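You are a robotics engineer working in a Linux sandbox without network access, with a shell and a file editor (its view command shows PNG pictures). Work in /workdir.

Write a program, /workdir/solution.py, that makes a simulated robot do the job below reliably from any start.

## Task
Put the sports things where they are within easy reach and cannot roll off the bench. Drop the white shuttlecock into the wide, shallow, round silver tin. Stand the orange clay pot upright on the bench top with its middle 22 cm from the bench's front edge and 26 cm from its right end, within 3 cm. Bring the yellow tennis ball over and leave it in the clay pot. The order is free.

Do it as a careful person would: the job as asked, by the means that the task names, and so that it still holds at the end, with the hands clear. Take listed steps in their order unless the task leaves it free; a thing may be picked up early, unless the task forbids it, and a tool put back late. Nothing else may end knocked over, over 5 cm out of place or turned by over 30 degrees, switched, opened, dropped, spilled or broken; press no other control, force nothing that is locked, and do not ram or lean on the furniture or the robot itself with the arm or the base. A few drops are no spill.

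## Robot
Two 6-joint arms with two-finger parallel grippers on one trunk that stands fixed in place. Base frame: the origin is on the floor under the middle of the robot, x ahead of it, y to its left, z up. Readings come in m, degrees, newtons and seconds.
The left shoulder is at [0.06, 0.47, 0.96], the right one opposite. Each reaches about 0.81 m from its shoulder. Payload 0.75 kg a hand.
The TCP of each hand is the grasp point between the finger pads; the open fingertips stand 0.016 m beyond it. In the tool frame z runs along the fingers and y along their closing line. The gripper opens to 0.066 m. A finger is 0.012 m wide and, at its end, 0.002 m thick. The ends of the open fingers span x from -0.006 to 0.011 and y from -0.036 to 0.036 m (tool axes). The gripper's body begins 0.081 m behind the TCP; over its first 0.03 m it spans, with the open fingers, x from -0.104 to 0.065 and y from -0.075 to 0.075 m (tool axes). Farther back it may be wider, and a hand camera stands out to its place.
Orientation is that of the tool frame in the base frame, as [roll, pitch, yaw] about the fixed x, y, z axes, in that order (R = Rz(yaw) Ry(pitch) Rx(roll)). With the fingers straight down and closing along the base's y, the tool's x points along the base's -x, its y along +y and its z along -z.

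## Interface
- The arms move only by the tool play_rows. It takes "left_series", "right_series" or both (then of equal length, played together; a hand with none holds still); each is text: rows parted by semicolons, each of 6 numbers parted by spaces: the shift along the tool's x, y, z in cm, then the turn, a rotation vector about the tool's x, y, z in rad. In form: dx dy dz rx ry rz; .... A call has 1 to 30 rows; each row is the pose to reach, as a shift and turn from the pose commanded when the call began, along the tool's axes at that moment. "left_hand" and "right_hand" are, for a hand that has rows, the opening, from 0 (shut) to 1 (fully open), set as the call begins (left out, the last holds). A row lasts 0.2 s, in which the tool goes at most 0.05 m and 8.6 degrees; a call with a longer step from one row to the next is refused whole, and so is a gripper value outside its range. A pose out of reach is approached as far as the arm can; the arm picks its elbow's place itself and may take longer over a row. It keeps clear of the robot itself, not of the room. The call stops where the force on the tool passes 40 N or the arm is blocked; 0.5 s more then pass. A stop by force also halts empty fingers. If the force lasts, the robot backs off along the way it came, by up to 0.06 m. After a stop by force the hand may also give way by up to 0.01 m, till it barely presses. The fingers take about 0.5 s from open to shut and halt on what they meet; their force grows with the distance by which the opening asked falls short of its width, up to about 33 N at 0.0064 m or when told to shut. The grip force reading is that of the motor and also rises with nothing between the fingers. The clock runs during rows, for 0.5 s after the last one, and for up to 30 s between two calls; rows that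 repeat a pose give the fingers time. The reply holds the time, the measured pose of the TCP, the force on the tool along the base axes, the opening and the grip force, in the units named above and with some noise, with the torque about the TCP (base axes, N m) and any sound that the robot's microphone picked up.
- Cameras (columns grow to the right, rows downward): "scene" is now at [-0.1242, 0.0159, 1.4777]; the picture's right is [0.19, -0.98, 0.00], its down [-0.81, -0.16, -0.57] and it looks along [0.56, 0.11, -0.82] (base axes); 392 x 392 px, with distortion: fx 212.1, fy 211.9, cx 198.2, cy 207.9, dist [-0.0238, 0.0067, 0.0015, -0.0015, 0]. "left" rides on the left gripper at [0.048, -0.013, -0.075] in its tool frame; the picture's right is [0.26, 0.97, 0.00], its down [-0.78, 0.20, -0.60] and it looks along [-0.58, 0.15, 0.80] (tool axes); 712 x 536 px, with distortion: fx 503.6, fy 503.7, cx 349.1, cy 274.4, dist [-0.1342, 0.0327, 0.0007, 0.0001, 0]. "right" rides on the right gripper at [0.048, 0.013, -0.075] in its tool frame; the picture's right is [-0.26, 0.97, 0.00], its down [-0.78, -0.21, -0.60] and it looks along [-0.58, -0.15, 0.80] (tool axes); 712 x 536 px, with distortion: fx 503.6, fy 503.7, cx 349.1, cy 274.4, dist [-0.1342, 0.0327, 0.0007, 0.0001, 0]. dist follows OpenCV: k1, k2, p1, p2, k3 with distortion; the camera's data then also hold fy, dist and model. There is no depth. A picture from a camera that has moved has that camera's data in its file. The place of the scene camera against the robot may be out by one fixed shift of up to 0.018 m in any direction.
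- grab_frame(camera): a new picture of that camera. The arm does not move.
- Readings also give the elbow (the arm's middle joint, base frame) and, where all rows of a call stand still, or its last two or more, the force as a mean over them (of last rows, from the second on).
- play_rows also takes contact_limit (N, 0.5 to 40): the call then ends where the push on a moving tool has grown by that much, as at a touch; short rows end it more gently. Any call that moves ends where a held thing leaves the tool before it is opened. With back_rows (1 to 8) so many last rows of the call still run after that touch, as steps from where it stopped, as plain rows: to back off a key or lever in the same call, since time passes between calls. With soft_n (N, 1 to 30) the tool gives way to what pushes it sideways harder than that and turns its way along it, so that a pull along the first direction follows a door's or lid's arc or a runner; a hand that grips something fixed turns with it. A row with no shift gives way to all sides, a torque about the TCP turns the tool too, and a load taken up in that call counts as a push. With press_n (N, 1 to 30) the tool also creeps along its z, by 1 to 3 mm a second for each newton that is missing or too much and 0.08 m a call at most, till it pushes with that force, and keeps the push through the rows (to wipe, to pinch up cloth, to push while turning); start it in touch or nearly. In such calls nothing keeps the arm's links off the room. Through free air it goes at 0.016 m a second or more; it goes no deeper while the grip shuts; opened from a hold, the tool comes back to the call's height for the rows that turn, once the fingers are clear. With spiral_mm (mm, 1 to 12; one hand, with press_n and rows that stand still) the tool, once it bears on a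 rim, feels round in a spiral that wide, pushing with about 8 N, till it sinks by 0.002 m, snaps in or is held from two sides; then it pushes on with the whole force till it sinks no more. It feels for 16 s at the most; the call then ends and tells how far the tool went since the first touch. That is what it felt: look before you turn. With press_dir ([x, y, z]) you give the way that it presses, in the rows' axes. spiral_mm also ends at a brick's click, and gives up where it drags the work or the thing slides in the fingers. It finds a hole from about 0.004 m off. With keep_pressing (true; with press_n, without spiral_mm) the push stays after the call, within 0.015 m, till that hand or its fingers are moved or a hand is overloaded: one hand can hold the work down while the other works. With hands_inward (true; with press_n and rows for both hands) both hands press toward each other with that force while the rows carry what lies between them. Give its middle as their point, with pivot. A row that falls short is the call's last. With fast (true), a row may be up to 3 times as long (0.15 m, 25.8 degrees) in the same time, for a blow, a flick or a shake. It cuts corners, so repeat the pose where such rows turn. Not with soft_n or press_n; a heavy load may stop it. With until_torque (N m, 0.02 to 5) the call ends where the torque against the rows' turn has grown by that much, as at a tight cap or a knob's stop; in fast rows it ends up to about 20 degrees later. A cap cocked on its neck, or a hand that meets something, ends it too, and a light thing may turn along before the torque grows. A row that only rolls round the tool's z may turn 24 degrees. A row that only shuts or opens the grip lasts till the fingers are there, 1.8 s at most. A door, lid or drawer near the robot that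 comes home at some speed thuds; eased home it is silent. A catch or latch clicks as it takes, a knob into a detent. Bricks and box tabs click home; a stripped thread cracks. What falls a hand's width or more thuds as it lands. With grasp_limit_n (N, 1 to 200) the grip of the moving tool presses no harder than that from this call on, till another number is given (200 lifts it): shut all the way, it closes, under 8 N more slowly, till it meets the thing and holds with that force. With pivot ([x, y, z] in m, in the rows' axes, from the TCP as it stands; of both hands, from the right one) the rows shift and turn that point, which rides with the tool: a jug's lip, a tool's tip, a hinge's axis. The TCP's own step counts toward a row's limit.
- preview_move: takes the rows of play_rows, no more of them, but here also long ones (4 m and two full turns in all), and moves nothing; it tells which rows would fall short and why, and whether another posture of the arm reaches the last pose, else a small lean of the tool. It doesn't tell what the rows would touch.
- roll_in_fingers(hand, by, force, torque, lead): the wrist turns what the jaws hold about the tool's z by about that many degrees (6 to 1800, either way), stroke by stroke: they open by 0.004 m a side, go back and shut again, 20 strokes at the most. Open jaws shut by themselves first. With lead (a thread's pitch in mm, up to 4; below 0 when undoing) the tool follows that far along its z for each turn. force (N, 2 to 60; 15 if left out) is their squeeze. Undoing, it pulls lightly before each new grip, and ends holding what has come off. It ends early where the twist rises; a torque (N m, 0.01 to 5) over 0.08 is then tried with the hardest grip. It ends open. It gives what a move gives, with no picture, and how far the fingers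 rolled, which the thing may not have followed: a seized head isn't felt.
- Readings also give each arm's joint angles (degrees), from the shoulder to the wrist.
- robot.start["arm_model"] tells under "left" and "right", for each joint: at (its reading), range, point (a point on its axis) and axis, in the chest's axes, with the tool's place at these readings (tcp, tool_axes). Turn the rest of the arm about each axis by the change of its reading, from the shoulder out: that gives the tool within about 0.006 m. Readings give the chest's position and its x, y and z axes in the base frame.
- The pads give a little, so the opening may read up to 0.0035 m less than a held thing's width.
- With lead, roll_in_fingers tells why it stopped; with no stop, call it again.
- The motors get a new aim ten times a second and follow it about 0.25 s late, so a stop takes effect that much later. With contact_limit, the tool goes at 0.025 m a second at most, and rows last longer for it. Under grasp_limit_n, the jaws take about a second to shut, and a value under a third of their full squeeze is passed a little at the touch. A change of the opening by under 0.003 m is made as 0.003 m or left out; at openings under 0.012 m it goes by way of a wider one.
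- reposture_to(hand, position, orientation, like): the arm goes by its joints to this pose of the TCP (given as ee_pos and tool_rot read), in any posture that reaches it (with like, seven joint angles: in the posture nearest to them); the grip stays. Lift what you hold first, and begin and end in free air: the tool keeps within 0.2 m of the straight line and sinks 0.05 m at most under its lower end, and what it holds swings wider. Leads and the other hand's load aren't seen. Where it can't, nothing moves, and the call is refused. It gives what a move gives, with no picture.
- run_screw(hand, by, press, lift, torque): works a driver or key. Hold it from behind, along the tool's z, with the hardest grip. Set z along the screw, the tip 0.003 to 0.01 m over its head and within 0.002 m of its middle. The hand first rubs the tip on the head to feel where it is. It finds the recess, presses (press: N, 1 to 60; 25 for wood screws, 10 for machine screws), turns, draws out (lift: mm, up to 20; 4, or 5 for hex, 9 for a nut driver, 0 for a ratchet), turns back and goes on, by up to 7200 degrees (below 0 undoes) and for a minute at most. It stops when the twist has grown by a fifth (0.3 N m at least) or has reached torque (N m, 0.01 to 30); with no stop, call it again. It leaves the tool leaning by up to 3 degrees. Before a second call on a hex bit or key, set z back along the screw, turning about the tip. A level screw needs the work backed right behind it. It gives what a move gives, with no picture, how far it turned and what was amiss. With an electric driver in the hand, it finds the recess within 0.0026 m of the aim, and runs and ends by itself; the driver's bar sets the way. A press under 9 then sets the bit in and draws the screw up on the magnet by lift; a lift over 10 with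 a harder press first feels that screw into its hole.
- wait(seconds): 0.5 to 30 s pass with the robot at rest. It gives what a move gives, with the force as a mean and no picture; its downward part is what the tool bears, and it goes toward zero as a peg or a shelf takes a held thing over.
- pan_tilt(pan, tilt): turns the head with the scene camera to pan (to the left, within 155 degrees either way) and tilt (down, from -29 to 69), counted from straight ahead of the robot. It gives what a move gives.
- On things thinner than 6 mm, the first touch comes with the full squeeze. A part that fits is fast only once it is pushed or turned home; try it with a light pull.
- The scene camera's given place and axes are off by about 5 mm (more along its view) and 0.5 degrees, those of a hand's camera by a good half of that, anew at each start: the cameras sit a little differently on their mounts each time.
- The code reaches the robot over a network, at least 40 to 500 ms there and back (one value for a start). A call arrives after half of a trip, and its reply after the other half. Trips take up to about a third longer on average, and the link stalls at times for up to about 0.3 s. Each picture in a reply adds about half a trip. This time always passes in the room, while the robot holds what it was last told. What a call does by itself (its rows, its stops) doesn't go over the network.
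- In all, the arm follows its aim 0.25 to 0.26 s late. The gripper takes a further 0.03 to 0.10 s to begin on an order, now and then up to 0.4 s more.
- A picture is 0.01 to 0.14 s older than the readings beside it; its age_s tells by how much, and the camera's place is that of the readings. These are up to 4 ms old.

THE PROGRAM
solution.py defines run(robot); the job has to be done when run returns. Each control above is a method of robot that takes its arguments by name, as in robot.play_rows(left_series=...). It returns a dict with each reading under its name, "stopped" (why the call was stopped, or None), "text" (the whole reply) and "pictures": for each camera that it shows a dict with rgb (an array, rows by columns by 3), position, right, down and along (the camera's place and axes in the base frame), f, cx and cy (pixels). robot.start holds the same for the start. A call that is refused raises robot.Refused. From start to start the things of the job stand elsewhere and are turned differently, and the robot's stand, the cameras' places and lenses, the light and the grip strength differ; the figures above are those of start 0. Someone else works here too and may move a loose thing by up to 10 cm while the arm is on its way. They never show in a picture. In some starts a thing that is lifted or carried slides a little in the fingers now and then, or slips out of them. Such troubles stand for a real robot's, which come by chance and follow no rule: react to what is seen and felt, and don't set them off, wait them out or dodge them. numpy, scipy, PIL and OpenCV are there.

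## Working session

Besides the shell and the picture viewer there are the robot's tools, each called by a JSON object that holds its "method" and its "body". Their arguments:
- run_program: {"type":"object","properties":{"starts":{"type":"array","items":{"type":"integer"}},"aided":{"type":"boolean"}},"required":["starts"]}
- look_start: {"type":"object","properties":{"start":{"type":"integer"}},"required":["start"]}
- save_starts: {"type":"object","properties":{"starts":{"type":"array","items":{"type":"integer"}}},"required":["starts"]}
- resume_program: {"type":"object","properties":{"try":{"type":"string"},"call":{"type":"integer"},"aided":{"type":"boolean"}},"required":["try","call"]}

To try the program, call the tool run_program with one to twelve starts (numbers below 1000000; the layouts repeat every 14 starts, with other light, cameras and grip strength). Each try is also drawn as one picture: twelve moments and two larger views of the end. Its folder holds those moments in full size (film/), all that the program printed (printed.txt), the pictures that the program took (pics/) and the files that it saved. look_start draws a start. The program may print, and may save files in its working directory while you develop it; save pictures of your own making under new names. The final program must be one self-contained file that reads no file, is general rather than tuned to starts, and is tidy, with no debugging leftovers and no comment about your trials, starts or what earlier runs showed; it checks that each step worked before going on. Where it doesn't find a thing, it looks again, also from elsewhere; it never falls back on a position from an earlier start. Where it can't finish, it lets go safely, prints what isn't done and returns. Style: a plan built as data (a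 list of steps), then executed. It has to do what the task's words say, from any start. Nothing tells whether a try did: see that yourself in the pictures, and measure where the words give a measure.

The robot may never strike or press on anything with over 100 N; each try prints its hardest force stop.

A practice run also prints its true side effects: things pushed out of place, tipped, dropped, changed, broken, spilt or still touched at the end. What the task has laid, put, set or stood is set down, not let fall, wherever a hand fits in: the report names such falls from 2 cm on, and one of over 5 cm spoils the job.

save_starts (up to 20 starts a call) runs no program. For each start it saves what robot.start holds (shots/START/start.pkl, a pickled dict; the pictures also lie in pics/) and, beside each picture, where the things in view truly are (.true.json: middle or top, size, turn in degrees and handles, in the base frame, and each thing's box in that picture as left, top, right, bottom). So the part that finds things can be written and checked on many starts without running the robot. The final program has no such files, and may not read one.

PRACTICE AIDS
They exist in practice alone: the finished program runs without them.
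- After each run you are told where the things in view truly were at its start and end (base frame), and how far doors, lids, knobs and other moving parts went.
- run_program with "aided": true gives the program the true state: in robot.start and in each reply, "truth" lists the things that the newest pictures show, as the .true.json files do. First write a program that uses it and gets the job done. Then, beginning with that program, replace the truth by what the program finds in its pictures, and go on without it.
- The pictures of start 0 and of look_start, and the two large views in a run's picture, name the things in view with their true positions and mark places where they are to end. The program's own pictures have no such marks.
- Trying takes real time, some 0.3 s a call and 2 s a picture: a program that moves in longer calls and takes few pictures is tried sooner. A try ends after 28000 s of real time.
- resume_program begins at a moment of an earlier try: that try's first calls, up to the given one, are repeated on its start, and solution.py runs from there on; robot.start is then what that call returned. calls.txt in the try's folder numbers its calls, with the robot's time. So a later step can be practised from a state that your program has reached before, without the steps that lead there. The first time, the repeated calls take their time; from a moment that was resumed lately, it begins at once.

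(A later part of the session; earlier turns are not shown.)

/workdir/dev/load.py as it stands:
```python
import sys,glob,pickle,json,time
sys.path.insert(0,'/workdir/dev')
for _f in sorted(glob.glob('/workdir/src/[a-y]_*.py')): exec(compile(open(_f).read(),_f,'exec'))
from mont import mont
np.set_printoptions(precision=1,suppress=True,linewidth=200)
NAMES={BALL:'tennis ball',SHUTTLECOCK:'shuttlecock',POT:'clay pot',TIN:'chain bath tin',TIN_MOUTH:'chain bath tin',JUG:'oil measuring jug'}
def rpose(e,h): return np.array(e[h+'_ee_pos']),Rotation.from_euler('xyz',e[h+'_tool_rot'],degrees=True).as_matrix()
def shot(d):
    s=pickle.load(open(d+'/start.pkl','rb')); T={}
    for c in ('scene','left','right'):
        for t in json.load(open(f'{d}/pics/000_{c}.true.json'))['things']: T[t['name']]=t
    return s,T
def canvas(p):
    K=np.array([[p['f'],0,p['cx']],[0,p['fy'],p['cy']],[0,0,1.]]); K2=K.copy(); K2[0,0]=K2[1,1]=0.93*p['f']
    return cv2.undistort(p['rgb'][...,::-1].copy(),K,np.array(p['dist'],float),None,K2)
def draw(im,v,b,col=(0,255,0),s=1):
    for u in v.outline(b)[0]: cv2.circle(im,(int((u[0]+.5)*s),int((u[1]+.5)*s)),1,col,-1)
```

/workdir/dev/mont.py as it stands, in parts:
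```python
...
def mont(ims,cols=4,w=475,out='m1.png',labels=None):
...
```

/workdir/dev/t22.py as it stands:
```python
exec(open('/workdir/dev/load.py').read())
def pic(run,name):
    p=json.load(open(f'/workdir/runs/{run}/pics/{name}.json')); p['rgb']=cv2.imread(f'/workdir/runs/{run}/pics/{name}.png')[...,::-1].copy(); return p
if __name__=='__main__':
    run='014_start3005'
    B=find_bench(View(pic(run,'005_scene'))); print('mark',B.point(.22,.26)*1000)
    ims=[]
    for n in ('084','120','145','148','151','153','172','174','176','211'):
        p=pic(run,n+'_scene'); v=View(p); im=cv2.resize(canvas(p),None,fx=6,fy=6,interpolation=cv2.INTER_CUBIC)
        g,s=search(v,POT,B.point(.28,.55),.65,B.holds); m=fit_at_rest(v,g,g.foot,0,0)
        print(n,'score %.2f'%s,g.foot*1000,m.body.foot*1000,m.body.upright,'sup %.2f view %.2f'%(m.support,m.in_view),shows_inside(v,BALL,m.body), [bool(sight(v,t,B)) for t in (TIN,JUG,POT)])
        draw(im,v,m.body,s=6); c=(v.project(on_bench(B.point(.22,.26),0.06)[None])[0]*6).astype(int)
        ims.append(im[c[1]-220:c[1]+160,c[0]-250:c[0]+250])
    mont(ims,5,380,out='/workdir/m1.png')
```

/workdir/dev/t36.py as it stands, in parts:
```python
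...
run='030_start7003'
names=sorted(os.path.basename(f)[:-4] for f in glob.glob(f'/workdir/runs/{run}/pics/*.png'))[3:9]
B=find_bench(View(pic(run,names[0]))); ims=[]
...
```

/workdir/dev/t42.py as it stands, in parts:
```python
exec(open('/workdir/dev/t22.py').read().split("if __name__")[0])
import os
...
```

View /workdir/runs/038_start8010/film.png

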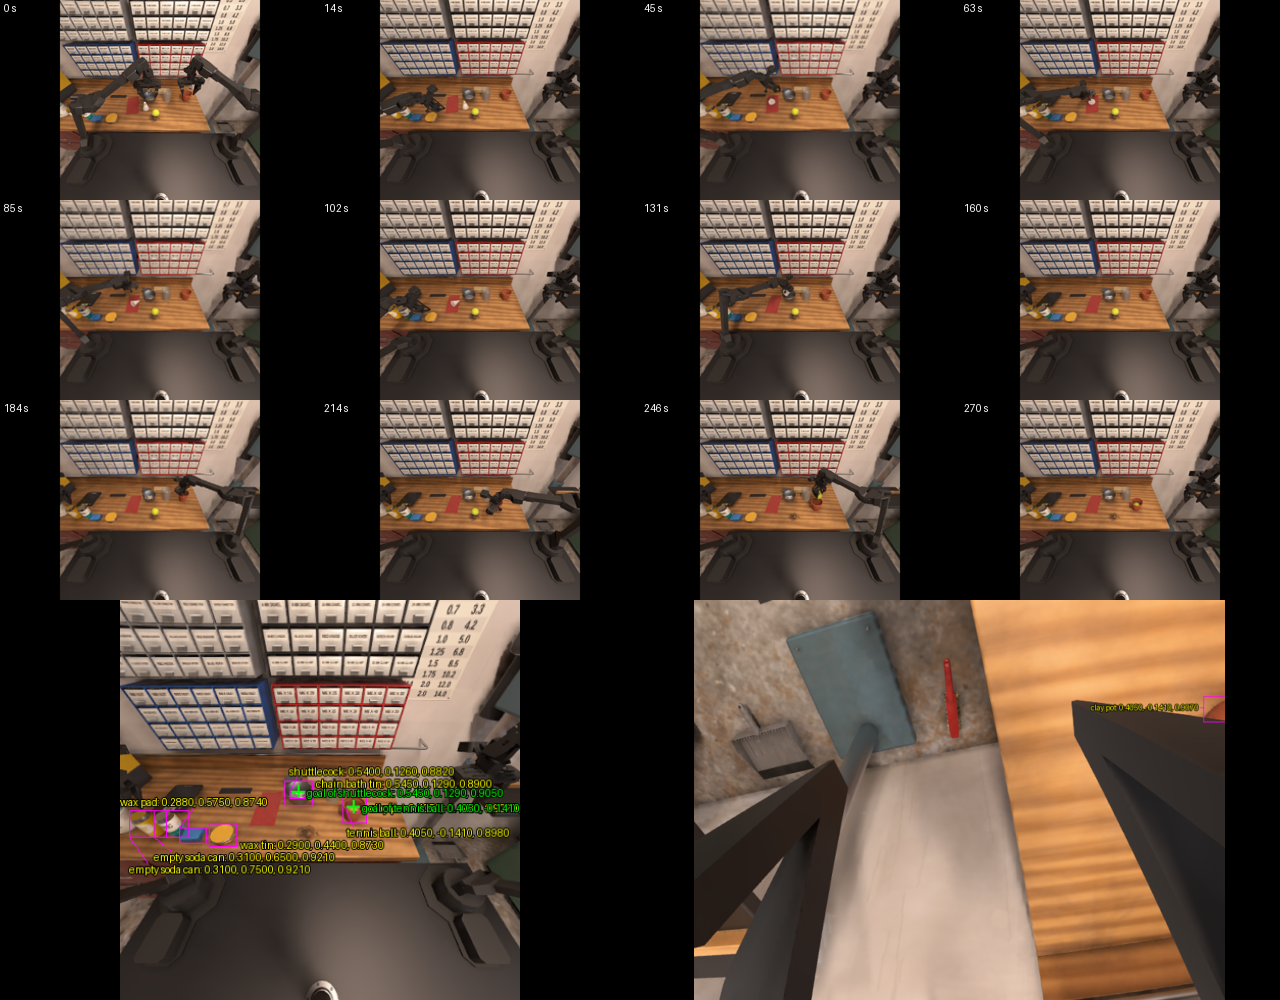

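```bash
cd /workdir && cat runs/038_start8010/printed.txt; ls runs/038_start8010/pics | grep png | head -50 | tr '\n' ' '; cat > dev/t43.py <<'EOF'
exec(open('/workdir/dev/t22.py').read().split("if __name__")[0])
import os
run='038_start8010'
names=[os.path.basename(f)[:-4] for f in sorted(glob.glob(f'/workdir/runs/{run}/pics/*.png'))]
names=[n for n in names if 14<int(n[:3])<95][:24]; ims=[]
for n in names:
    im=pic(run,n)['rgb'][...,::-1].copy()
    if 'scene' in n: im=im[110:260,70:270]
    im=cv2.resize(im,(712,536),interpolation=cv2.INTER_CUBIC); cv2.putText(im,n,(10,50),0,1.6,(0,255,0),3); ims.append(im)
mont(ims,6,330,out='/workdir/m1.png')
EOF
python3 dev/t43.py
```

```text
Setback: the shuttlecock slipped out of the fingers
Setback: the shuttlecock slipped out of the fingers
All done.
000_left.png 000_right.png 000_scene.png 005_scene.png 008_left.png 009_scene.png 011_left.png 012_scene.png 014_left.png 015_scene.png 021_left.png 032_scene.png 035_left.png 036_scene.png 038_left.png 039_scene.png 041_left.png 042_scene.png 048_left.png 060_scene.png 063_left.png 064_scene.png 066_left.png 067_scene.png 069_left.png 070_scene.png 076_left.png 083_scene.png 086_scene.png 087_left.png 105_scene.png 107_right.png 108_scene.png 110_right.png 111_scene.png 114_right.png 115_scene.png 121_right.png 126_right.png 139_scene.png 141_right.png 142_scene.png 144_right.png 145_scene.png 147_right.png 148_scene.png 150_right.png 151_scene.png 154_right.png 155_scene.png 
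```

View /workdir/m1.png

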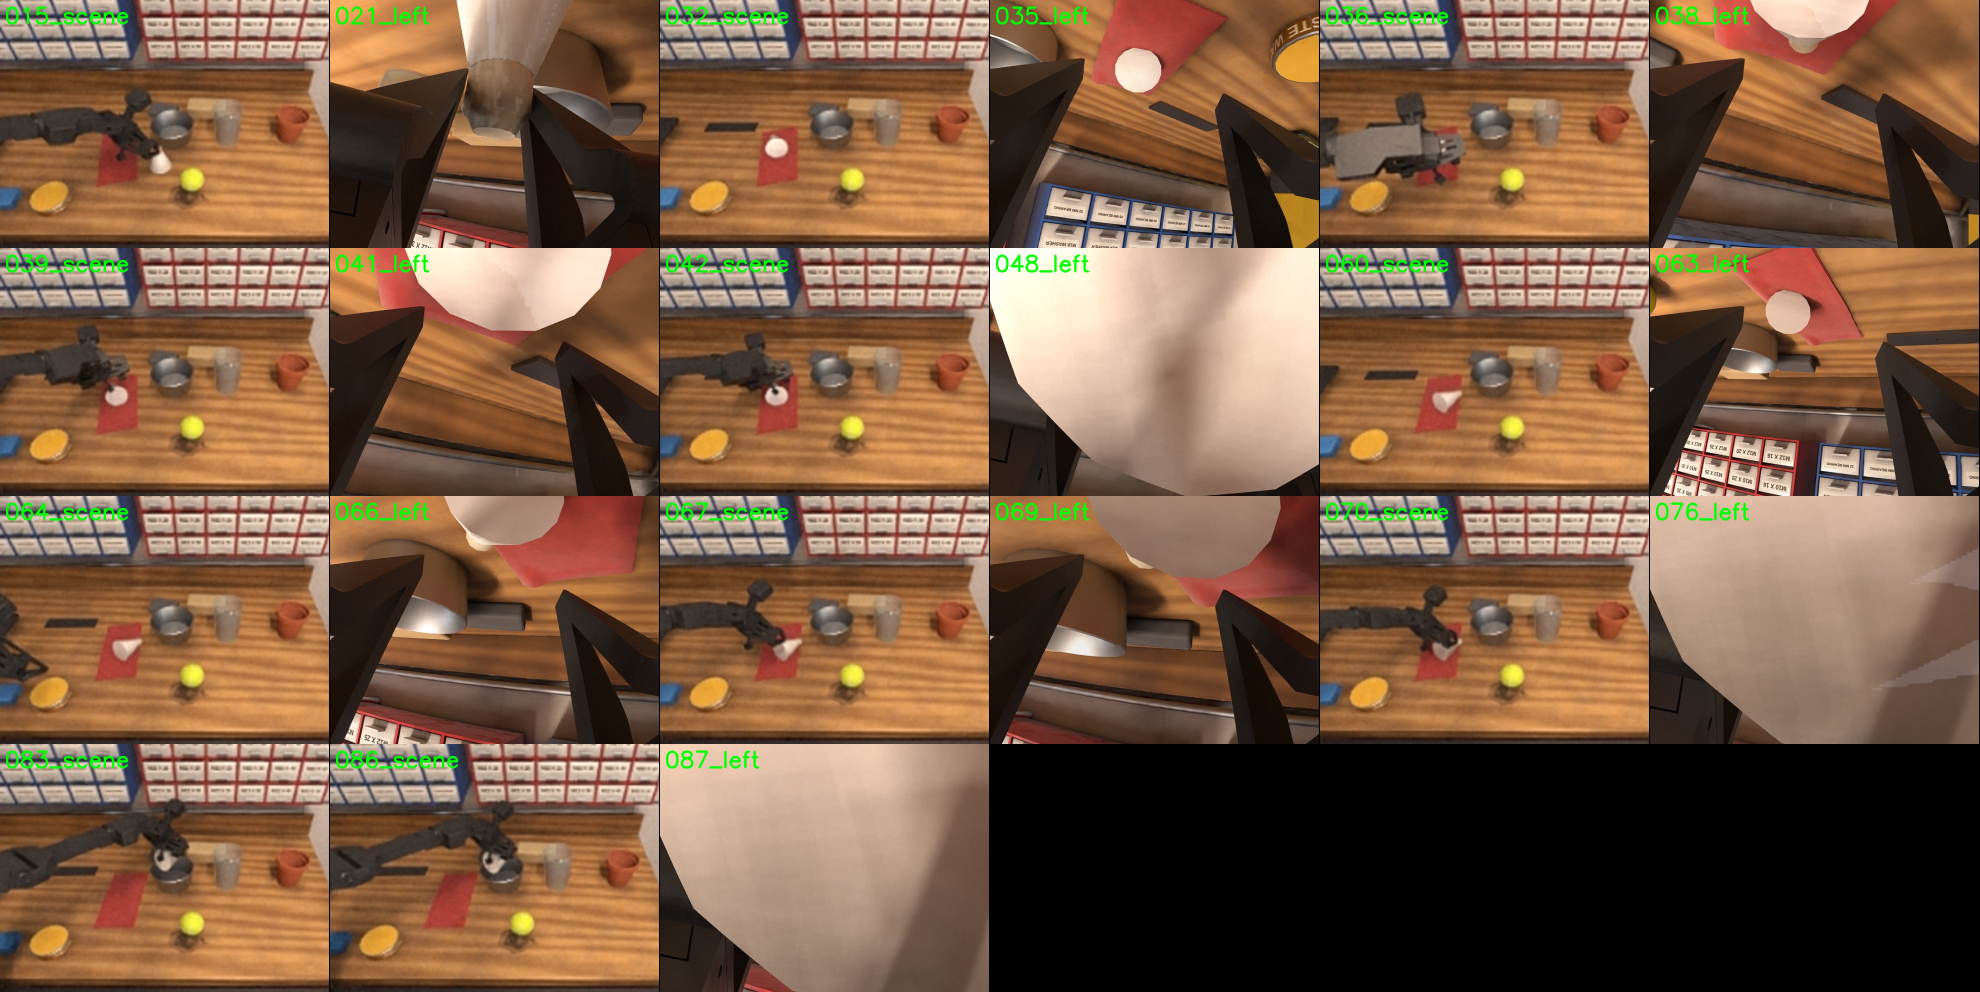

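{"method": "run_program", "body": {"starts": [8012,8013,8014,8015,8016,8017,8018,8019,8020,8021,8022,8023]}}

```text
start 8012: the program ran to its end; ended at 211 s after 117 calls; force stops 0; side effects: none; picture: runs/039_start8012/film.png
truly, at the start (base frame, m): shuttlecock middle [0.377, 0.187, 0.902], turned 55.0 degrees; chain bath tin middle [0.519, 0.241, 0.89], turned 175.0 degrees; clay pot middle [0.533, -0.141, 0.907], turned -77.0 degrees; parts bench top top [0.43, 0.4, 0.86], turned -90.0 degrees; tennis ball middle [0.348, 0.079, 0.893], turned 89.0 degrees; oil measuring jug middle [0.57, 0.03, 0.925], turned -90.0 degrees; shop rag middle [0.47, 0.401, 0.861], its own corners [[0.339, 0.435, 0.861], [0.34, 0.433, 0.863], [0.575, 0.48, 0.863], [0.575, 0.482, 0.861]], 52% lying open; angles drawer middle [0.416, 0.03, 0.723], slid to 0.0 (shut 0.0, open 0.408)
truly, at the end (base frame, m): shuttlecock middle [0.522, 0.241, 0.906], turned 70.0 degrees; chain bath tin middle [0.519, 0.241, 0.89], turned 175.0 degrees; clay pot middle [0.412, -0.037, 0.907], turned -61.0 degrees; parts bench top top [0.43, 0.4, 0.86], turned -90.0 degrees; tennis ball middle [0.411, -0.038, 0.898], turned 106.0 degrees; wax tin middle [0.29, 0.54, 0.873], turned -90.0 degrees; wax pad middle [0.288, 0.675, 0.874]; empty soda can middle [0.31, 0.75, 0.921], turned -90.0 degrees; empty soda can middle [0.31, 0.85, 0.921], turned -90.0 degrees; drill press chuck guard middle [0.395, -0.757, 1.208], turned to 0.0 degrees (shut 0.0, open 100.0); shop rag middle [0.47, 0.401, 0.861], its own corners [[0.339, 0.435, 0.861], [0.34, 0.433, 0.863], [0.575, 0.48, 0.863], [0.575, 0.482, 0.861]], 52% lying open; drill press chuck middle [0.46, -0.75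, 1.135], turned to 0.0 degrees (shut 0.0, open 360.0)
truly, parts that move: angles drawer slides from 0 (shut) to 408 (open) mm: 0 at the start, 0 to 0 on the way, 0 at the end; drill press chuck guard turns from 0 (shut) to 100 (open) degrees: 0 at the start, 0 to 0 on the way, 0 at the end; drill press chuck turns from 0 (shut) to 360 (open) degrees: 0 at the start, 0 to 0 on the way, 0 at the end; drill press quill slides from 0 (shut) to 80 (open) mm: -0 at the start, -0 to -0 on the way, -0 at the end; M12 x 20 drawer slides from 0 (shut) to 115 (open) mm: 0 at the start, 0 to 0 on the way, 0 at the end; M12 x 16 drawer slides from 0 (shut) to 115 (open) mm: 0 at the start, 0 to 0 on the way, 0 at the end; M10 x 20 drawer slides from 0 (shut) to 115 (open) mm: 0 at the start, 0 to 0 on the way, 0 at the end; M12 x 25 drawer slides from 0 (shut) to 115 (open) mm: 0 at the start, 0 to 0 on the way, 0 at the end
All done.

start 8013: the program ran to its end; ended at 226 s after 124 calls; force stops 0; side effects: none; picture: runs/039_start8013/film.png
truly, at the start (base frame, m): shuttlecock middle [0.385, 0.114, 0.902], turned 49.0 degrees; chain bath tin middle [0.52, 0.127, 0.89], turned -90.0 degrees; clay pot middle [0.599, -0.262, 0.907], turned -78.0 degrees; parts bench top top [0.43, 0.3, 0.86], turned -90.0 degrees; tennis ball middle [0.39, 0.002, 0.893], turned -24.0 degrees; wax tin middle [0.29, 0.44, 0.873], turned -90.0 degrees; empty soda can middle [0.31, 0.65, 0.921], turned -90.0 degrees; wax pad middle [0.288, 0.575, 0.874]; shop rag middle [0.47, 0.301, 0.861], its own corners [[0.339, 0.335, 0.861], [0.34, 0.333, 0.863], [0.575, 0.38, 0.863], [0.575, 0.382, 0.861]], 52% lying open; steel mending plate middle [0.6, 0.5, 0.863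], turned -90.0 degrees; empty soda can middle [0.31, 0.75, 0.921], turned -90.0 degrees; parts scale tare button middle [0.444, 0.725, 0.879], slid to -0.0 (shut 0.0, open 0.002); M12 washer drawer middle [0.77, 0.498, 1.151], slid to 0.0 (shut 0.0, open 0.115); oil measuring jug middle [0.54, -0.033, 0.925], turned -90.0 degrees; 26 mm bearing drawer middle [0.77, 0.498, 1.083], slid to 0.0 (shut 0.0, open 0.115); M14 washer drawer middle [0.77, 0.404, 1.151], slid to 0.0 (shut 0.0, open 0.115)
truly, at the end (base frame, m): shuttlecock middle [0.525, 0.125, 0.906], turned 61.0 degrees; chain bath tin middle [0.52, 0.127, 0.89], turned -90.0 degrees; clay pot middle [0.41, -0.138, 0.907], turned -54.0 degrees; parts bench top top [0.43, 0.3, 0.86], turned -90.0 degrees; tennis ball middle [0.41, -0.139, 0.898], turned 20.0 degrees; empty soda can middle [0.31, 0.65, 0.921], turned -90.0 degrees; wax pad middle [0.288, 0.575, 0.874]; wax tin middle [0.29, 0.44, 0.873], turned -90.0 degrees; empty soda can middle [0.31, 0.75, 0.921], turned -90.0 degrees
truly, parts that move: parts scale tare button slides from 0 (shut) to 2 (open) mm: -0 at the start, -0 to -0 on the way, -0 at the end; M12 washer drawer slides from 0 (shut) to 115 (open) mm: 0 at the start, 0 to 0 on the way, 0 at the end; 26 mm bearing drawer slides from 0 (shut) to 115 (open) mm: 0 at the start, 0 to 0 on the way, 0 at the end; M14 washer drawer slides from 0 (shut) to 115 (open) mm: 0 at the start, 0 to 0 on the way, 0 at the end; angles drawer slides from 0 (shut) to 408 (open) mm: 0 at the start, 0 to 0 on the way, 0 at the end; M12 x 16 drawer slides from 0 (shut) to 115 (open) mm: 0 at the start, 0 to 0 on the way, 0 at the end; M12 x 20 drawer slides from 0 (shut) to 115 (open) mm: 0 at the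 start, 0 to 0 on the way, 0 at the end; M10 x 16 drawer slides from 0 (shut) to 115 (open) mm: 0 at the start, 0 to 0 on the way, 0 at the end
Setback: the shuttlecock is not where the head saw it
Setback: the shuttlecock is not where the hand came to take it
All done.

start 8014: the program ran to its end; ended at 213 s after 137 calls; force stops 0; side effects: none; picture: runs/039_start8014/film.png
truly, at the start (base frame, m): shuttlecock middle [0.32, 0.081, 0.902], turned 114.0 degrees; chain bath tin middle [0.547, 0.177, 0.89], turned -179.0 degrees; clay pot middle [0.459, -0.175, 0.907], turned -125.0 degrees; parts bench top top [0.43, 0.35, 0.86], turned -90.0 degrees; tennis ball middle [0.44, 0.029, 0.893], turned -85.0 degrees; oil measuring jug middle [0.54, 0.016, 0.925], turned -90.0 degrees; shop rag middle [0.47, 0.351, 0.861], its own corners [[0.339, 0.385, 0.861], [0.34, 0.383, 0.863], [0.575, 0.43, 0.863], [0.575, 0.432, 0.861]], 52% lying open
truly, at the end (base frame, m): shuttlecock middle [0.547, 0.179, 0.906], turned 132.0 degrees; chain bath tin middle [0.547, 0.177, 0.89], turned -179.0 degrees; clay pot middle [0.416, -0.087, 0.907], turned -120.0 degrees; parts bench top top [0.43, 0.35, 0.86], turned -90.0 degrees; tennis ball middle [0.416, -0.087, 0.898], turned -31.0 degrees; empty soda can middle [0.31, 0.7, 0.921], turned -90.0 degrees; wax pad middle [0.288, 0.625, 0.874]; wax tin middle [0.29, 0.49, 0.873], turned -90.0 degrees; shop rag middle [0.47, 0.351, 0.861], its own corners [[0.339, 0.385, 0.861], [0.34, 0.383, 0.863], [0.575, 0.43, 0.863], [0.575, 0.432, 0.861]], 52% lying open
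truly, parts that move: angles drawer slides from 0 (shut) to 408 (open) mm: 0 at the start, 0 to 0 on the way, 0 at the end; M12 x 20 drawer slides from 0 (shut) to 115 (open) mm: 0 at the start, 0 to 0 on the way, 0 at the end; M12 x 25 drawer slides from 0 (shut) to 115 (open) mm: 0 at the start, 0 to 0 on the way, 0 at the end; M10 x 20 drawer slides from 0 (shut) to 115 (open) mm: 0 at the start, 0 to 0 on the way, 0 at the end; M12 x 16 drawer slides from 0 (shut) to 115 (open) mm: 0 at the start, 0 to 0 on the way, 0 at the end; M10 x 25 drawer slides from 0 (shut) to 115 (open) mm: 0 at the start, 0 to 0 on the way, 0 at the end; M10 x 16 drawer slides from 0 (shut) to 115 (open) mm: 0 at the start, 0 to 0 on the way, 0 at the end; M8 x 20 drawer slides from 0 (shut) to 115 (open) mm: 0 at the start, 0 to 0 on the way, 0 at the end
Setback: the shuttlecock slipped out of the fingers
All done.

start 8015: the program ran to its end; ended at 191 s after 116 calls; force stops 0; side effects: none; picture: runs/039_start8015/film.png
truly, at the start (base frame, m): shuttlecock middle [0.34, 0.142, 0.902], turned -101.0 degrees; chain bath tin middle [0.505, 0.12, 0.89], turned 29.0 degrees; clay pot middle [0.519, -0.211, 0.907], turned -81.0 degrees; parts bench top top [0.43, 0.3, 0.86], turned -90.0 degrees; tennis ball middle [0.355, -0.022, 0.893], turned -1.0 degrees; oil measuring jug middle [0.54, -0.049, 0.925], turned -90.0 degrees; shop rag middle [0.47, 0.301, 0.861], its own corners [[0.339, 0.335, 0.861], [0.34, 0.333, 0.863], [0.575, 0.38, 0.863], [0.575, 0.382, 0.861]], 52% lying open; angles drawer middle [0.416, -0.07, 0.723], slid to 0.0 (shut 0.0, open 0.408)
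truly, at the end (base frame, m): shuttlecock middle [0.507, 0.122, 0.906], turned -89.0 degrees; chain bath tin middle [0.505, 0.12, 0.89], turned 29.0 degrees; clay pot middle [0.412, -0.141, 0.907], turned -70.0 degrees; parts bench top top [0.43, 0.3, 0.86], turned -90.0 degrees; tennis ball middle [0.41, -0.142, 0.898], turned -31.0 degrees; empty soda can middle [0.31, 0.65, 0.921], turned -90.0 degrees; wax pad middle [0.288, 0.575, 0.874]; wax tin middle [0.29, 0.44, 0.873], turned -90.0 degrees; empty soda can middle [0.31, 0.75, 0.921], turned -90.0 degrees
truly, parts that move: angles drawer slides from 0 (shut) to 408 (open) mm: 0 at the start, 0 to 0 on the way, 0 at the end; M12 x 16 drawer slides from 0 (shut) to 115 (open) mm: 0 at the start, 0 to 0 on the way, 0 at the end; M12 x 20 drawer slides from 0 (shut) to 115 (open) mm: 0 at the start, 0 to 0 on the way, 0 at the end; M10 x 16 drawer slides from 0 (shut) to 115 (open) mm: 0 at the start, 0 to 0 on the way, 0 at the end; M10 x 20 drawer slides from 0 (shut) to 115 (open) mm: 0 at the start, 0 to 0 on the way, 0 at the end; M12 x 25 drawer slides from 0 (shut) to 115 (open) mm: 0 at the start, 0 to 0 on the way, 0 at the end; 32 mm bearing drawer slides from 0 (shut) to 115 (open) mm: 0 at the start, 0 to 0 on the way, 0 at the end; M10 x 25 drawer slides from 0 (shut) to 115 (open) mm: 0 at the start, 0 to 0 on the way, 0 at the end
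All done.

start 8016: the program ran to its end; ended at 299 s after 174 calls; force stops 0; side effects: none; picture: runs/039_start8016/film.png
truly, at the start (base frame, m): shuttlecock middle [0.26, 0.186, 0.902], turned 55.0 degrees; chain bath tin middle [0.543, 0.17, 0.89], turned 96.0 degrees; clay pot middle [0.46, -0.238, 0.907], turned 91.0 degrees; parts bench top top [0.43, 0.35, 0.86], turned -90.0 degrees; tennis ball middle [0.411, 0.147, 0.893], turned 85.0 degrees; oil measuring jug middle [0.519, -0.02, 0.925], turned -90.0 degrees; shop rag middle [0.47, 0.351, 0.861], its own corners [[0.339, 0.385, 0.861], [0.34, 0.383, 0.863], [0.575, 0.43, 0.863], [0.575, 0.432, 0.861]], 52% lying open
truly, at the end (base frame, m): shuttlecock middle [0.545, 0.171, 0.906], turned 77.0 degrees; chain bath tin middle [0.543, 0.17, 0.89], turned 96.0 degrees; clay pot middle [0.411, -0.094, 0.907], turned 95.0 degrees; parts bench top top [0.43, 0.35, 0.86], turned -90.0 degrees; tennis ball middle [0.411, -0.094, 0.898], turned 76.0 degrees; empty soda can middle [0.31, 0.7, 0.921], turned -90.0 degrees; wax tin middle [0.29, 0.49, 0.873], turned -90.0 degrees; wax pad middle [0.288, 0.625, 0.874]; empty soda can middle [0.31, 0.8, 0.921], turned -90.0 degrees; shop rag middle [0.47, 0.351, 0.861], its own corners [[0.339, 0.385, 0.861], [0.34, 0.383, 0.863], [0.575, 0.43, 0.863], [0.575, 0.432, 0.861]], 52% lying open
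truly, parts that move: angles drawer slides from 0 (shut) to 408 (open) mm: 0 at the start, 0 to 0 on the way, 0 at the end; M12 x 16 drawer slides from 0 (shut) to 115 (open) mm: 0 at the start, 0 to 0 on the way, 0 at the end; M12 x 20 drawer slides from 0 (shut) to 115 (open) mm: 0 at the start, 0 to 0 on the way, 0 at the end; M10 x 16 drawer slides from 0 (shut) to 115 (open) mm: 0 at the start, 0 to 0 on the way, 0 at the end; M10 x 20 drawer slides from 0 (shut) to 115 (open) mm: 0 at the start, 0 to 0 on the way, 0 at the end; 32 mm bearing drawer slides from 0 (shut) to 115 (open) mm: 0 at the start, 0 to 0 on the way, 0 at the end; M12 x 25 drawer slides from 0 (shut) to 115 (open) mm: 0 at the start, 0 to 0 on the way, 0 at the end; M8 x 16 drawer slides from 0 (shut) to 115 (open) mm: 0 at the start, 0 to 0 on the way, 0 at the end
Setback: the shuttlecock is not where the hand came to take it
Setback: the shuttlecock slipped out of the fingers
Setback: the clay pot slipped out of the fingers
All done.

start 8017: the program ran to its end; ended at 218 s after 144 calls; force stops 0; side effects: none; picture: runs/039_start8017/film.png
truly, at the start (base frame, m): shuttlecock middle [0.417, 0.211, 0.902], turned 47.0 degrees; chain bath tin middle [0.555, 0.165, 0.89], turned -3.0 degrees; clay pot middle [0.615, -0.215, 0.907], turned -49.0 degrees; parts bench top top [0.43, 0.35, 0.86], turned -90.0 degrees; tennis ball middle [0.395, 0.102, 0.893], turned 1.0 degrees; oil measuring jug middle [0.54, 0.003, 0.925], turned -90.0 degrees; shop rag middle [0.47, 0.351, 0.861], its own corners [[0.339, 0.385, 0.861], [0.34, 0.383, 0.863], [0.575, 0.43, 0.863], [0.575, 0.432, 0.861]], 52% lying open; angles drawer middle [0.416, -0.02, 0.723],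 slid to 0.0 (shut 0.0, open 0.408)
truly, at the end (base frame, m): shuttlecock middle [0.556, 0.165, 0.906], turned 44.0 degrees; chain bath tin middle [0.555, 0.165, 0.89], turned -3.0 degrees; clay pot middle [0.406, -0.089, 0.907], turned -28.0 degrees; parts bench top top [0.43, 0.35, 0.86], turned -90.0 degrees; tennis ball middle [0.405, -0.089, 0.898], turned -18.0 degrees; empty soda can middle [0.31, 0.7, 0.921], turned -90.0 degrees; wax pad middle [0.288, 0.625, 0.874]; wax tin middle [0.29, 0.49, 0.873], turned -90.0 degrees; empty soda can middle [0.31, 0.8, 0.921], turned -90.0 degrees; shop rag middle [0.47, 0.351, 0.861], its own corners [[0.339, 0.385, 0.861], [0.34, 0.383, 0.863], [0.575, 0.43, 0.863], [0.575, 0.432, 0.861]], 52% lying open
truly, parts that move: angles drawer slides from 0 (shut) to 408 (open) mm: 0 at the start, 0 to 0 on the way, 0 at the end; drill press chuck guard turns from 0 (shut) to 100 (open) degrees: 0 at the start, 0 to 0 on the way, 0 at the end; knobs drawer slides from 0 (shut) to 408 (open) mm: 0 at the start, 0 to 0 on the way, 0 at the end; M12 x 16 drawer slides from 0 (shut) to 115 (open) mm: 0 at the start, 0 to 0 on the way, 0 at the end; 32 mm bearing drawer slides from 0 (shut) to 115 (open) mm: 0 at the start, 0 to 0 on the way, 0 at the end; M10 x 16 drawer slides from 0 (shut) to 115 (open) mm: 0 at the start, 0 to 0 on the way, 0 at the end; M12 x 20 drawer slides from 0 (shut) to 115 (open) mm: 0 at the start, 0 to 0 on the way, 0 at the end; M10 x 20 drawer slides from 0 (shut) to 115 (open) mm: 0 at the start, 0 to 0 on the way, 0 at the end
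Setback: the clay pot slipped out of the fingers
All done.

start 8018: the program ran to its end; ended at 202 s after 126 calls; force stops 0; side effects: none; picture: runs/039_start8018/film.png
truly, at the start (base frame, m): shuttlecock middle [0.296, 0.258, 0.902], turned -150.0 degrees; chain bath tin middle [0.549, 0.19, 0.89], turned -90.0 degrees; clay pot middle [0.618, -0.191, 0.907], turned 166.0 degrees; parts bench top top [0.43, 0.4, 0.86], turned -90.0 degrees; tennis ball middle [0.358, 0.117, 0.893], turned 141.0 degrees; oil measuring jug middle [0.569, 0.03, 0.925], turned -90.0 degrees; angles drawer middle [0.416, 0.03, 0.723], slid to 0.0 (shut 0.0, open 0.408)
truly, at the end (base frame, m): shuttlecock middle [0.556, 0.193, 0.906], turned -141.0 degrees; chain bath tin middle [0.549, 0.19, 0.89], turned -90.0 degrees; clay pot middle [0.405, -0.034, 0.907], turned -179.0 degrees; parts bench top top [0.43, 0.4, 0.86], turned -90.0 degrees; tennis ball middle [0.405, -0.035, 0.898], turned 162.0 degrees; wax tin middle [0.29, 0.54, 0.873], turned -90.0 degrees; wax pad middle [0.288, 0.675, 0.874]; empty soda can middle [0.31, 0.75, 0.921], turned -90.0 degrees; shop rag middle [0.47, 0.401, 0.861], its own corners [[0.339, 0.435, 0.861], [0.34, 0.433, 0.863], [0.575, 0.48, 0.863], [0.575, 0.482, 0.861]], 52% lying open; drill press chuck middle [0.46, -0.75, 1.135], turned to 0.0 degrees (shut 0.0, open 360.0)
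truly, parts that move: angles drawer slides from 0 (shut) to 408 (open) mm: 0 at the start, 0 to 0 on the way, 0 at the end; M12 x 16 drawer slides from 0 (shut) to 115 (open) mm: 0 at the start, 0 to 0 on the way, 0 at the end; M12 x 20 drawer slides from 0 (shut) to 115 (open) mm: 0 at the start, 0 to 0 on the way, 0 at the end; M10 x 16 drawer slides from 0 (shut) to 115 (open) mm: 0 at the start, 0 to 0 on the way, 0 at the end; M10 x 20 drawer slides from 0 (shut) to 115 (open) mm: 0 at the start, 0 to 0 on the way, 0 at the end; 32 mm bearing drawer slides from 0 (shut) to 115 (open) mm: 0 at the start, 0 to 0 on the way, 0 at the end; M12 x 25 drawer slides from 0 (shut) to 115 (open) mm: 0 at the start, 0 to 0 on the way, 0 at the end; M10 x 25 drawer slides from 0 (shut) to 115 (open) mm: 0 at the start, 0 to 0 on the way, 0 at the end
All done.

start 8019: the program ran to its end; ended at 213 s after 112 calls; force stops 0; side effects: none; picture: runs/039_start8019/film.png
truly, at the start (base frame, m): shuttlecock middle [0.393, 0.105, 0.902], turned 148.0 degrees; chain bath tin middle [0.52, 0.116, 0.89], turned -90.0 degrees; clay pot middle [0.617, -0.253, 0.907], turned -50.0 degrees; parts bench top top [0.43, 0.3, 0.86], turned -90.0 degrees; tennis ball middle [0.422, -0.007, 0.893], turned -91.0 degrees; wax tin middle [0.29, 0.44, 0.873], turned -90.0 degrees; empty soda can middle [0.31, 0.65, 0.921], turned -90.0 degrees; wax pad middle [0.288, 0.575, 0.874]; empty soda can middle [0.31, 0.75, 0.921], turned -90.0 degrees; oil measuring jug middle [0.54, -0.044, 0.925], turned -90.0 degrees; shop rag middle [0.47, 0.301, 0.861], its own corners [[0.339, 0.335, 0.861], [0.34, 0.333, 0.863], [0.575, 0.38, 0.863], [0.575, 0.382, 0.861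]], 52% lying open; steel mending plate middle [0.6, 0.5, 0.863], turned -90.0 degrees
truly, at the end (base frame, m): shuttlecock middle [0.52, 0.112, 0.906], turned 144.0 degrees; chain bath tin middle [0.52, 0.116, 0.89], turned -90.0 degrees; clay pot middle [0.407, -0.143, 0.907], turned -32.0 degrees; parts bench top top [0.43, 0.3, 0.86], turned -90.0 degrees; tennis ball middle [0.406, -0.144, 0.898], turned -43.0 degrees; empty soda can middle [0.31, 0.65, 0.921], turned -90.0 degrees; wax pad middle [0.288, 0.575, 0.874]; wax tin middle [0.29, 0.44, 0.873], turned -90.0 degrees; empty soda can middle [0.31, 0.75, 0.921], turned -90.0 degrees
truly, parts that move: angles drawer slides from 0 (shut) to 408 (open) mm: 0 at the start, 0 to 0 on the way, 0 at the end; M12 x 16 drawer slides from 0 (shut) to 115 (open) mm: 0 at the start, 0 to 0 on the way, 0 at the end; M12 x 20 drawer slides from 0 (shut) to 115 (open) mm: 0 at the start, 0 to 0 on the way, 0 at the end; M10 x 16 drawer slides from 0 (shut) to 115 (open) mm: 0 at the start, 0 to 0 on the way, 0 at the end; M10 x 20 drawer slides from 0 (shut) to 115 (open) mm: 0 at the start, 0 to 0 on the way, 0 at the end; M12 x 25 drawer slides from 0 (shut) to 115 (open) mm: 0 at the start, 0 to 0 on the way, 0 at the end; M10 x 25 drawer slides from 0 (shut) to 115 (open) mm: 0 at the start, 0 to 0 on the way, 0 at the end; M8 x 16 drawer slides from 0 (shut) to 115 (open) mm: 0 at the start, 0 to 0 on the way, 0 at the end
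All done.

start 8020: the program ran to its end; ended at 224 s after 150 calls; force stops 0; side effects: none; picture: runs/039_start8020/film.png
truly, at the start (base frame, m): shuttlecock middle [0.386, 0.212, 0.902], turned -28.0 degrees; chain bath tin middle [0.557, 0.206, 0.89], turned 0.0 degrees; clay pot middle [0.511, -0.175, 0.907], turned -91.0 degrees; parts bench top top [0.43, 0.4, 0.86], turned -90.0 degrees; tennis ball middle [0.28, 0.105, 0.893], turned -20.0 degrees; oil measuring jug middle [0.54, 0.064, 0.925], turned -90.0 degrees; shop rag middle [0.47, 0.401, 0.861], its own corners [[0.339, 0.435, 0.861], [0.34, 0.433, 0.863], [0.575, 0.48, 0.863], [0.575, 0.482, 0.861]], 52% lying open
truly, at the end (base frame, m): shuttlecock middle [0.559, 0.208, 0.906], turned -12.0 degrees; chain bath tin middle [0.557, 0.206, 0.89], turned 0.0 degrees; clay pot middle [0.413, -0.037, 0.907], turned -75.0 degrees; parts bench top top [0.43, 0.4, 0.86], turned -90.0 degrees; tennis ball middle [0.415, -0.037, 0.898], turned -49.0 degrees; wax tin middle [0.29, 0.54, 0.873], turned -90.0 degrees; wax pad middle [0.288, 0.675, 0.874]; empty soda can middle [0.31, 0.75, 0.921], turned -90.0 degrees; empty soda can middle [0.31, 0.85, 0.921], turned -90.0 degrees; drill press chuck guard middle [0.395, -0.757, 1.208], turned to 0.0 degrees (shut 0.0, open 100.0); shop rag middle [0.47, 0.401, 0.861], its own corners [[0.339, 0.435, 0.861], [0.34, 0.433, 0.863], [0.575, 0.48, 0.863], [0.575, 0.482, 0.861]], 52% lying open; drill press chuck middle [0.46, -0.75, 1.135], turned to 0.0 degrees (shut 0.0, open 360.0); drill press quill middle [0.46, -0.75, 1.265], slid to -0.0 (shut 0.0, open 0.08)
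truly, parts that move: drill press chuck guard turns from 0 (shut) to 100 (open) degrees: 0 at the start, 0 to 0 on the way, 0 at the end; drill press chuck turns from 0 (shut) to 360 (open) degrees: 0 at the start, 0 to 0 on the way, 0 at the end; drill press quill slides from 0 (shut) to 80 (open) mm: -0 at the start, -0 to -0 on the way, -0 at the end; angles drawer slides from 0 (shut) to 408 (open) mm: 0 at the start, 0 to 0 on the way, 0 at the end; M12 x 16 drawer slides from 0 (shut) to 115 (open) mm: 0 at the start, 0 to 0 on the way, 0 at the end; M12 x 20 drawer slides from 0 (shut) to 115 (open) mm: 0 at the start, 0 to 0 on the way, 0 at the end; M10 x 16 drawer slides from 0 (shut) to 115 (open) mm: 0 at the start, 0 to 0 on the way, 0 at the end; M12 x 25 drawer slides from 0 (shut) to 115 (open) mm: 0 at the start, 0 to 0 on the way, 0 at the end
All done.

start 8021: the program ran to its end; ended at 211 s after 117 calls; force stops 0; side effects: none; picture: runs/039_start8021/film.png
truly, at the start (base frame, m): shuttlecock middle [0.335, 0.114, 0.902], turned -49.0 degrees; chain bath tin middle [0.483, 0.182, 0.89], turned 91.0 degrees; clay pot middle [0.609, -0.183, 0.907], turned 142.0 degrees; parts bench top top [0.43, 0.35, 0.86], turned -90.0 degrees; tennis ball middle [0.462, 0.048, 0.893], turned 43.0 degrees; oil measuring jug middle [0.566, -0.02, 0.925], turned -90.0 degrees; shop rag middle [0.47, 0.351, 0.861], its own corners [[0.339, 0.385, 0.861], [0.34, 0.383, 0.863], [0.575, 0.43, 0.863], [0.575, 0.432, 0.861]], 52% lying open
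truly, at the end (base frame, m): shuttlecock middle [0.491, 0.183, 0.906], turned -32.0 degrees; chain bath tin middle [0.483, 0.182, 0.89], turned 91.0 degrees; clay pot middle [0.403, -0.098, 0.907], turned 166.0 degrees; parts bench top top [0.43, 0.35, 0.86], turned -90.0 degrees; tennis ball middle [0.403, -0.098, 0.898], turned 38.0 degrees; empty soda can middle [0.31, 0.7, 0.921], turned -90.0 degrees; wax tin middle [0.29, 0.49, 0.873], turned -90.0 degrees; wax pad middle [0.288, 0.625, 0.874]; empty soda can middle [0.31, 0.8, 0.921], turned -90.0 degrees; shop rag middle [0.47, 0.351, 0.861], its own corners [[0.339, 0.385, 0.861], [0.34, 0.383, 0.863], [0.575, 0.43, 0.863], [0.575, 0.432, 0.861]], 52% lying open; drill press chuck guard middle [0.395, -0.807, 1.208], turned to 0.0 degrees (shut 0.0, open 100.0)
truly, parts that move: drill press chuck guard turns from 0 (shut) to 100 (open) degrees: 0 at the start, 0 to 0 on the way, 0 at the end; angles drawer slides from 0 (shut) to 408 (open) mm: 0 at the start, 0 to 0 on the way, 0 at the end; M12 x 20 drawer slides from 0 (shut) to 115 (open) mm: 0 at the start, 0 to 0 on the way, 0 at the end; M12 x 16 drawer slides from 0 (shut) to 115 (open) mm: 0 at the start, 0 to 0 on the way, 0 at the end; M10 x 20 drawer slides from 0 (shut) to 115 (open) mm: 0 at the start, 0 to 0 on the way, 0 at the end; M12 x 25 drawer slides from 0 (shut) to 115 (open) mm: 0 at the start, 0 to 0 on the way, 0 at the end; M10 x 16 drawer slides from 0 (shut) to 115 (open) mm: 0 at the start, 0 to 0 on the way, 0 at the end; M10 x 25 drawer slides from 0 (shut) to 115 (open) mm: 0 at the start, 0 to 0 on the way, 0 at the end
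All done.

start 8022: the program ran to its end; ended at 195 s after 117 calls; force stops 0; side effects: none; picture: runs/039_start8022/film.png
truly, at the start (base frame, m): shuttlecock middle [0.287, 0.352, 0.902], turned -88.0 degrees; chain bath tin middle [0.461, 0.232, 0.89], turned -81.0 degrees; clay pot middle [0.567, -0.125, 0.907], turned -60.0 degrees; parts bench top top [0.43, 0.4, 0.86], turned -90.0 degrees; tennis ball middle [0.374, 0.1, 0.893], turned 85.0 degrees; oil measuring jug middle [0.54, 0.062, 0.925], turned -90.0 degrees; shop rag middle [0.47, 0.401, 0.861], its own corners [[0.339, 0.435, 0.861], [0.34, 0.433, 0.863], [0.575, 0.48, 0.863], [0.575, 0.482, 0.861]], 52% lying open
truly, at the end (base frame, m): shuttlecock middle [0.463, 0.229, 0.906], turned -102.0 degrees; chain bath tin middle [0.461, 0.232, 0.89], turned -81.0 degrees; clay pot middle [0.412, -0.04, 0.907], turned -53.0 degrees; parts bench top top [0.43, 0.4, 0.86], turned -90.0 degrees; tennis ball middle [0.414, -0.039, 0.898], turned 102.0 degrees; wax tin middle [0.29, 0.54, 0.873], turned -90.0 degrees; wax pad middle [0.288, 0.675, 0.874]; empty soda can middle [0.31, 0.75, 0.921], turned -90.0 degrees; empty soda can middle [0.31, 0.85, 0.921], turned -90.0 degrees; drill press chuck guard middle [0.395, -0.757, 1.208], turned to 0.0 degrees (shut 0.0, open 100.0); shop rag middle [0.47, 0.401, 0.861], its own corners [[0.339, 0.435, 0.861], [0.34, 0.433, 0.863], [0.575, 0.48, 0.863], [0.575, 0.482, 0.861]], 52% lying open; drill press chuck middle [0.46, -0.75, 1.135], turned to 0.0 degrees (shut 0.0, open 360.0); drill press quill middle [0.46, -0.75, 1.265], slid to -0.0 (shut 0.0, open 0.08)
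truly, parts that move: drill press chuck guard turns from 0 (shut) to 100 (open) degrees: 0 at the start, 0 to 0 on the way, 0 at the end; drill press chuck turns from 0 (shut) to 360 (open) degrees: 0 at the start, 0 to 0 on the way, 0 at the end; knobs drawer slides from 0 (shut) to 408 (open) mm: 0 at the start, 0 to 0 on the way, 0 at the end; angles drawer slides from 0 (shut) to 408 (open) mm: 0 at the start, 0 to 0 on the way, 0 at the end; M12 x 16 drawer slides from 0 (shut) to 115 (open) mm: 0 at the start, 0 to 0 on the way, 0 at the end; M10 x 16 drawer slides from 0 (shut) to 115 (open) mm: 0 at the start, 0 to 0 on the way, 0 at the end; 32 mm bearing drawer slides from 0 (shut) to 115 (open) mm: 0 at the start, 0 to 0 on the way, 0 at the end; M12 x 20 drawer slides from 0 (shut) to 115 (open) mm: 0 at the start, 0 to 0 on the way, 0 at the end
All done.

start 8023: the program ran to its end; ended at 187 s after 114 calls; force stops 0; side effects: none; picture: runs/039_start8023/film.png
truly, at the start (base frame, m): shuttlecock middle [0.303, 0.165, 0.902], turned -111.0 degrees; chain bath tin middle [0.523, 0.162, 0.89], turned 124.0 degrees; clay pot middle [0.56, -0.148, 0.907], turned 0.0 degrees; parts bench top top [0.43, 0.35, 0.86], turned -90.0 degrees; tennis ball middle [0.303, -0.002, 0.893], turned -6.0 degrees; oil measuring jug middle [0.523, -0.02, 0.925], turned -90.0 degrees; shop rag middle [0.47, 0.351, 0.861], its own corners [[0.339, 0.385, 0.861], [0.34, 0.383, 0.863], [0.575, 0.43, 0.863], [0.575, 0.432, 0.861]], 52% lying open
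truly, at the end (base frame, m): shuttlecock middle [0.533, 0.159, 0.906], turned -95.0 degrees; chain bath tin middle [0.523, 0.162, 0.89], turned 124.0 degrees; clay pot middle [0.402, -0.094, 0.907], turned 17.0 degrees; parts bench top top [0.43, 0.35, 0.86], turned -90.0 degrees; tennis ball middle [0.402, -0.092, 0.898], turned -54.0 degrees; empty soda can middle [0.31, 0.7, 0.921], turned -90.0 degrees; wax tin middle [0.29, 0.49, 0.873], turned -90.0 degrees; wax pad middle [0.288, 0.625, 0.874]; empty soda can middle [0.31, 0.8, 0.921], turned -90.0 degrees; shop rag middle [0.47, 0.351, 0.861], its own corners [[0.339, 0.385, 0.861], [0.34, 0.383, 0.863], [0.575, 0.43, 0.863], [0.575, 0.432, 0.861]], 52% lying open
truly, parts that move: angles drawer slides from 0 (shut) to 408 (open) mm: 0 at the start, 0 to 0 on the way, 0 at the end; M12 x 16 drawer slides from 0 (shut) to 115 (open) mm: 0 at the start, 0 to 0 on the way, 0 at the end; M12 x 20 drawer slides from 0 (shut) to 115 (open) mm: 0 at the start, 0 to 0 on the way, 0 at the end; M10 x 16 drawer slides from 0 (shut) to 115 (open) mm: 0 at the start, 0 to 0 on the way, 0 at the end; M10 x 20 drawer slides from 0 (shut) to 115 (open) mm: 0 at the start, 0 to 0 on the way, 0 at the end; M12 x 25 drawer slides from 0 (shut) to 115 (open) mm: 0 at the start, 0 to 0 on the way, 0 at the end; M10 x 25 drawer slides from 0 (shut) to 115 (open) mm: 0 at the start, 0 to 0 on the way, 0 at the end; M8 x 20 drawer slides from 0 (shut) to 115 (open) mm: 0 at the start, 0 to 0 on the way, 0 at the end
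All done.
```

```bash
cd /workdir && md5sum solution.py runs/039_start8023/solution.py runs/038_start8000/solution.py runs/037_start7003/solution.py && awk 'length>120' solution.py | wc -l && grep -n -i -E "truth|pickle|open\(|debug|trial run|start [0-9]|TODO|earlier run" solution.py; grep -n -E "^(import|from) |print\(" solution.py; python3 -m pyflakes solution.py 2>&1 | head -3; cat runs/03[789]_*/printed.txt | sort | uniq -c; grep -l slipped runs/03[789]_*/printed.txt
```

```text
aafef1da1f3c408be63235a2576f41cd  solution.py
aafef1da1f3c408be63235a2576f41cd  runs/039_start8023/solution.py
aafef1da1f3c408be63235a2576f41cd  runs/038_start8000/solution.py
aafef1da1f3c408be63235a2576f41cd  runs/037_start7003/solution.py
0
7:from dataclasses import dataclass
8:from itertools import product
9:from operator import itemgetter
11:import cv2
12:import numpy as np
13:from scipy.ndimage import gaussian_filter1d, map_coordinates
14:from scipy.optimize import least_squares
15:from scipy.spatial.transform import Rotation
1106:                print(f"While making the {hand.side} hand safe: {setback}")
1122:                print(f"Setback: {setback}")
1130:    print("Not done: " + "; ".join(map(str, undone)) if undone else "All done.")
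python3.13: No module named pyflakes
     25 All done.
      2 Setback: the clay pot has been moved
      2 Setback: the clay pot is not where the hand came to take it
      2 Setback: the clay pot slipped out of the fingers
      3 Setback: the shuttlecock is not where the hand came to take it
      1 Setback: the shuttlecock is not where the head saw it
      4 Setback: the shuttlecock slipped out of the fingers
      1 Setback: the tennis ball is not where the head saw it
runs/038_start8010/printed.txt
runs/039_start8014/printed.txt
runs/039_start8016/printed.txt
runs/039_start8017/printed.txt
```

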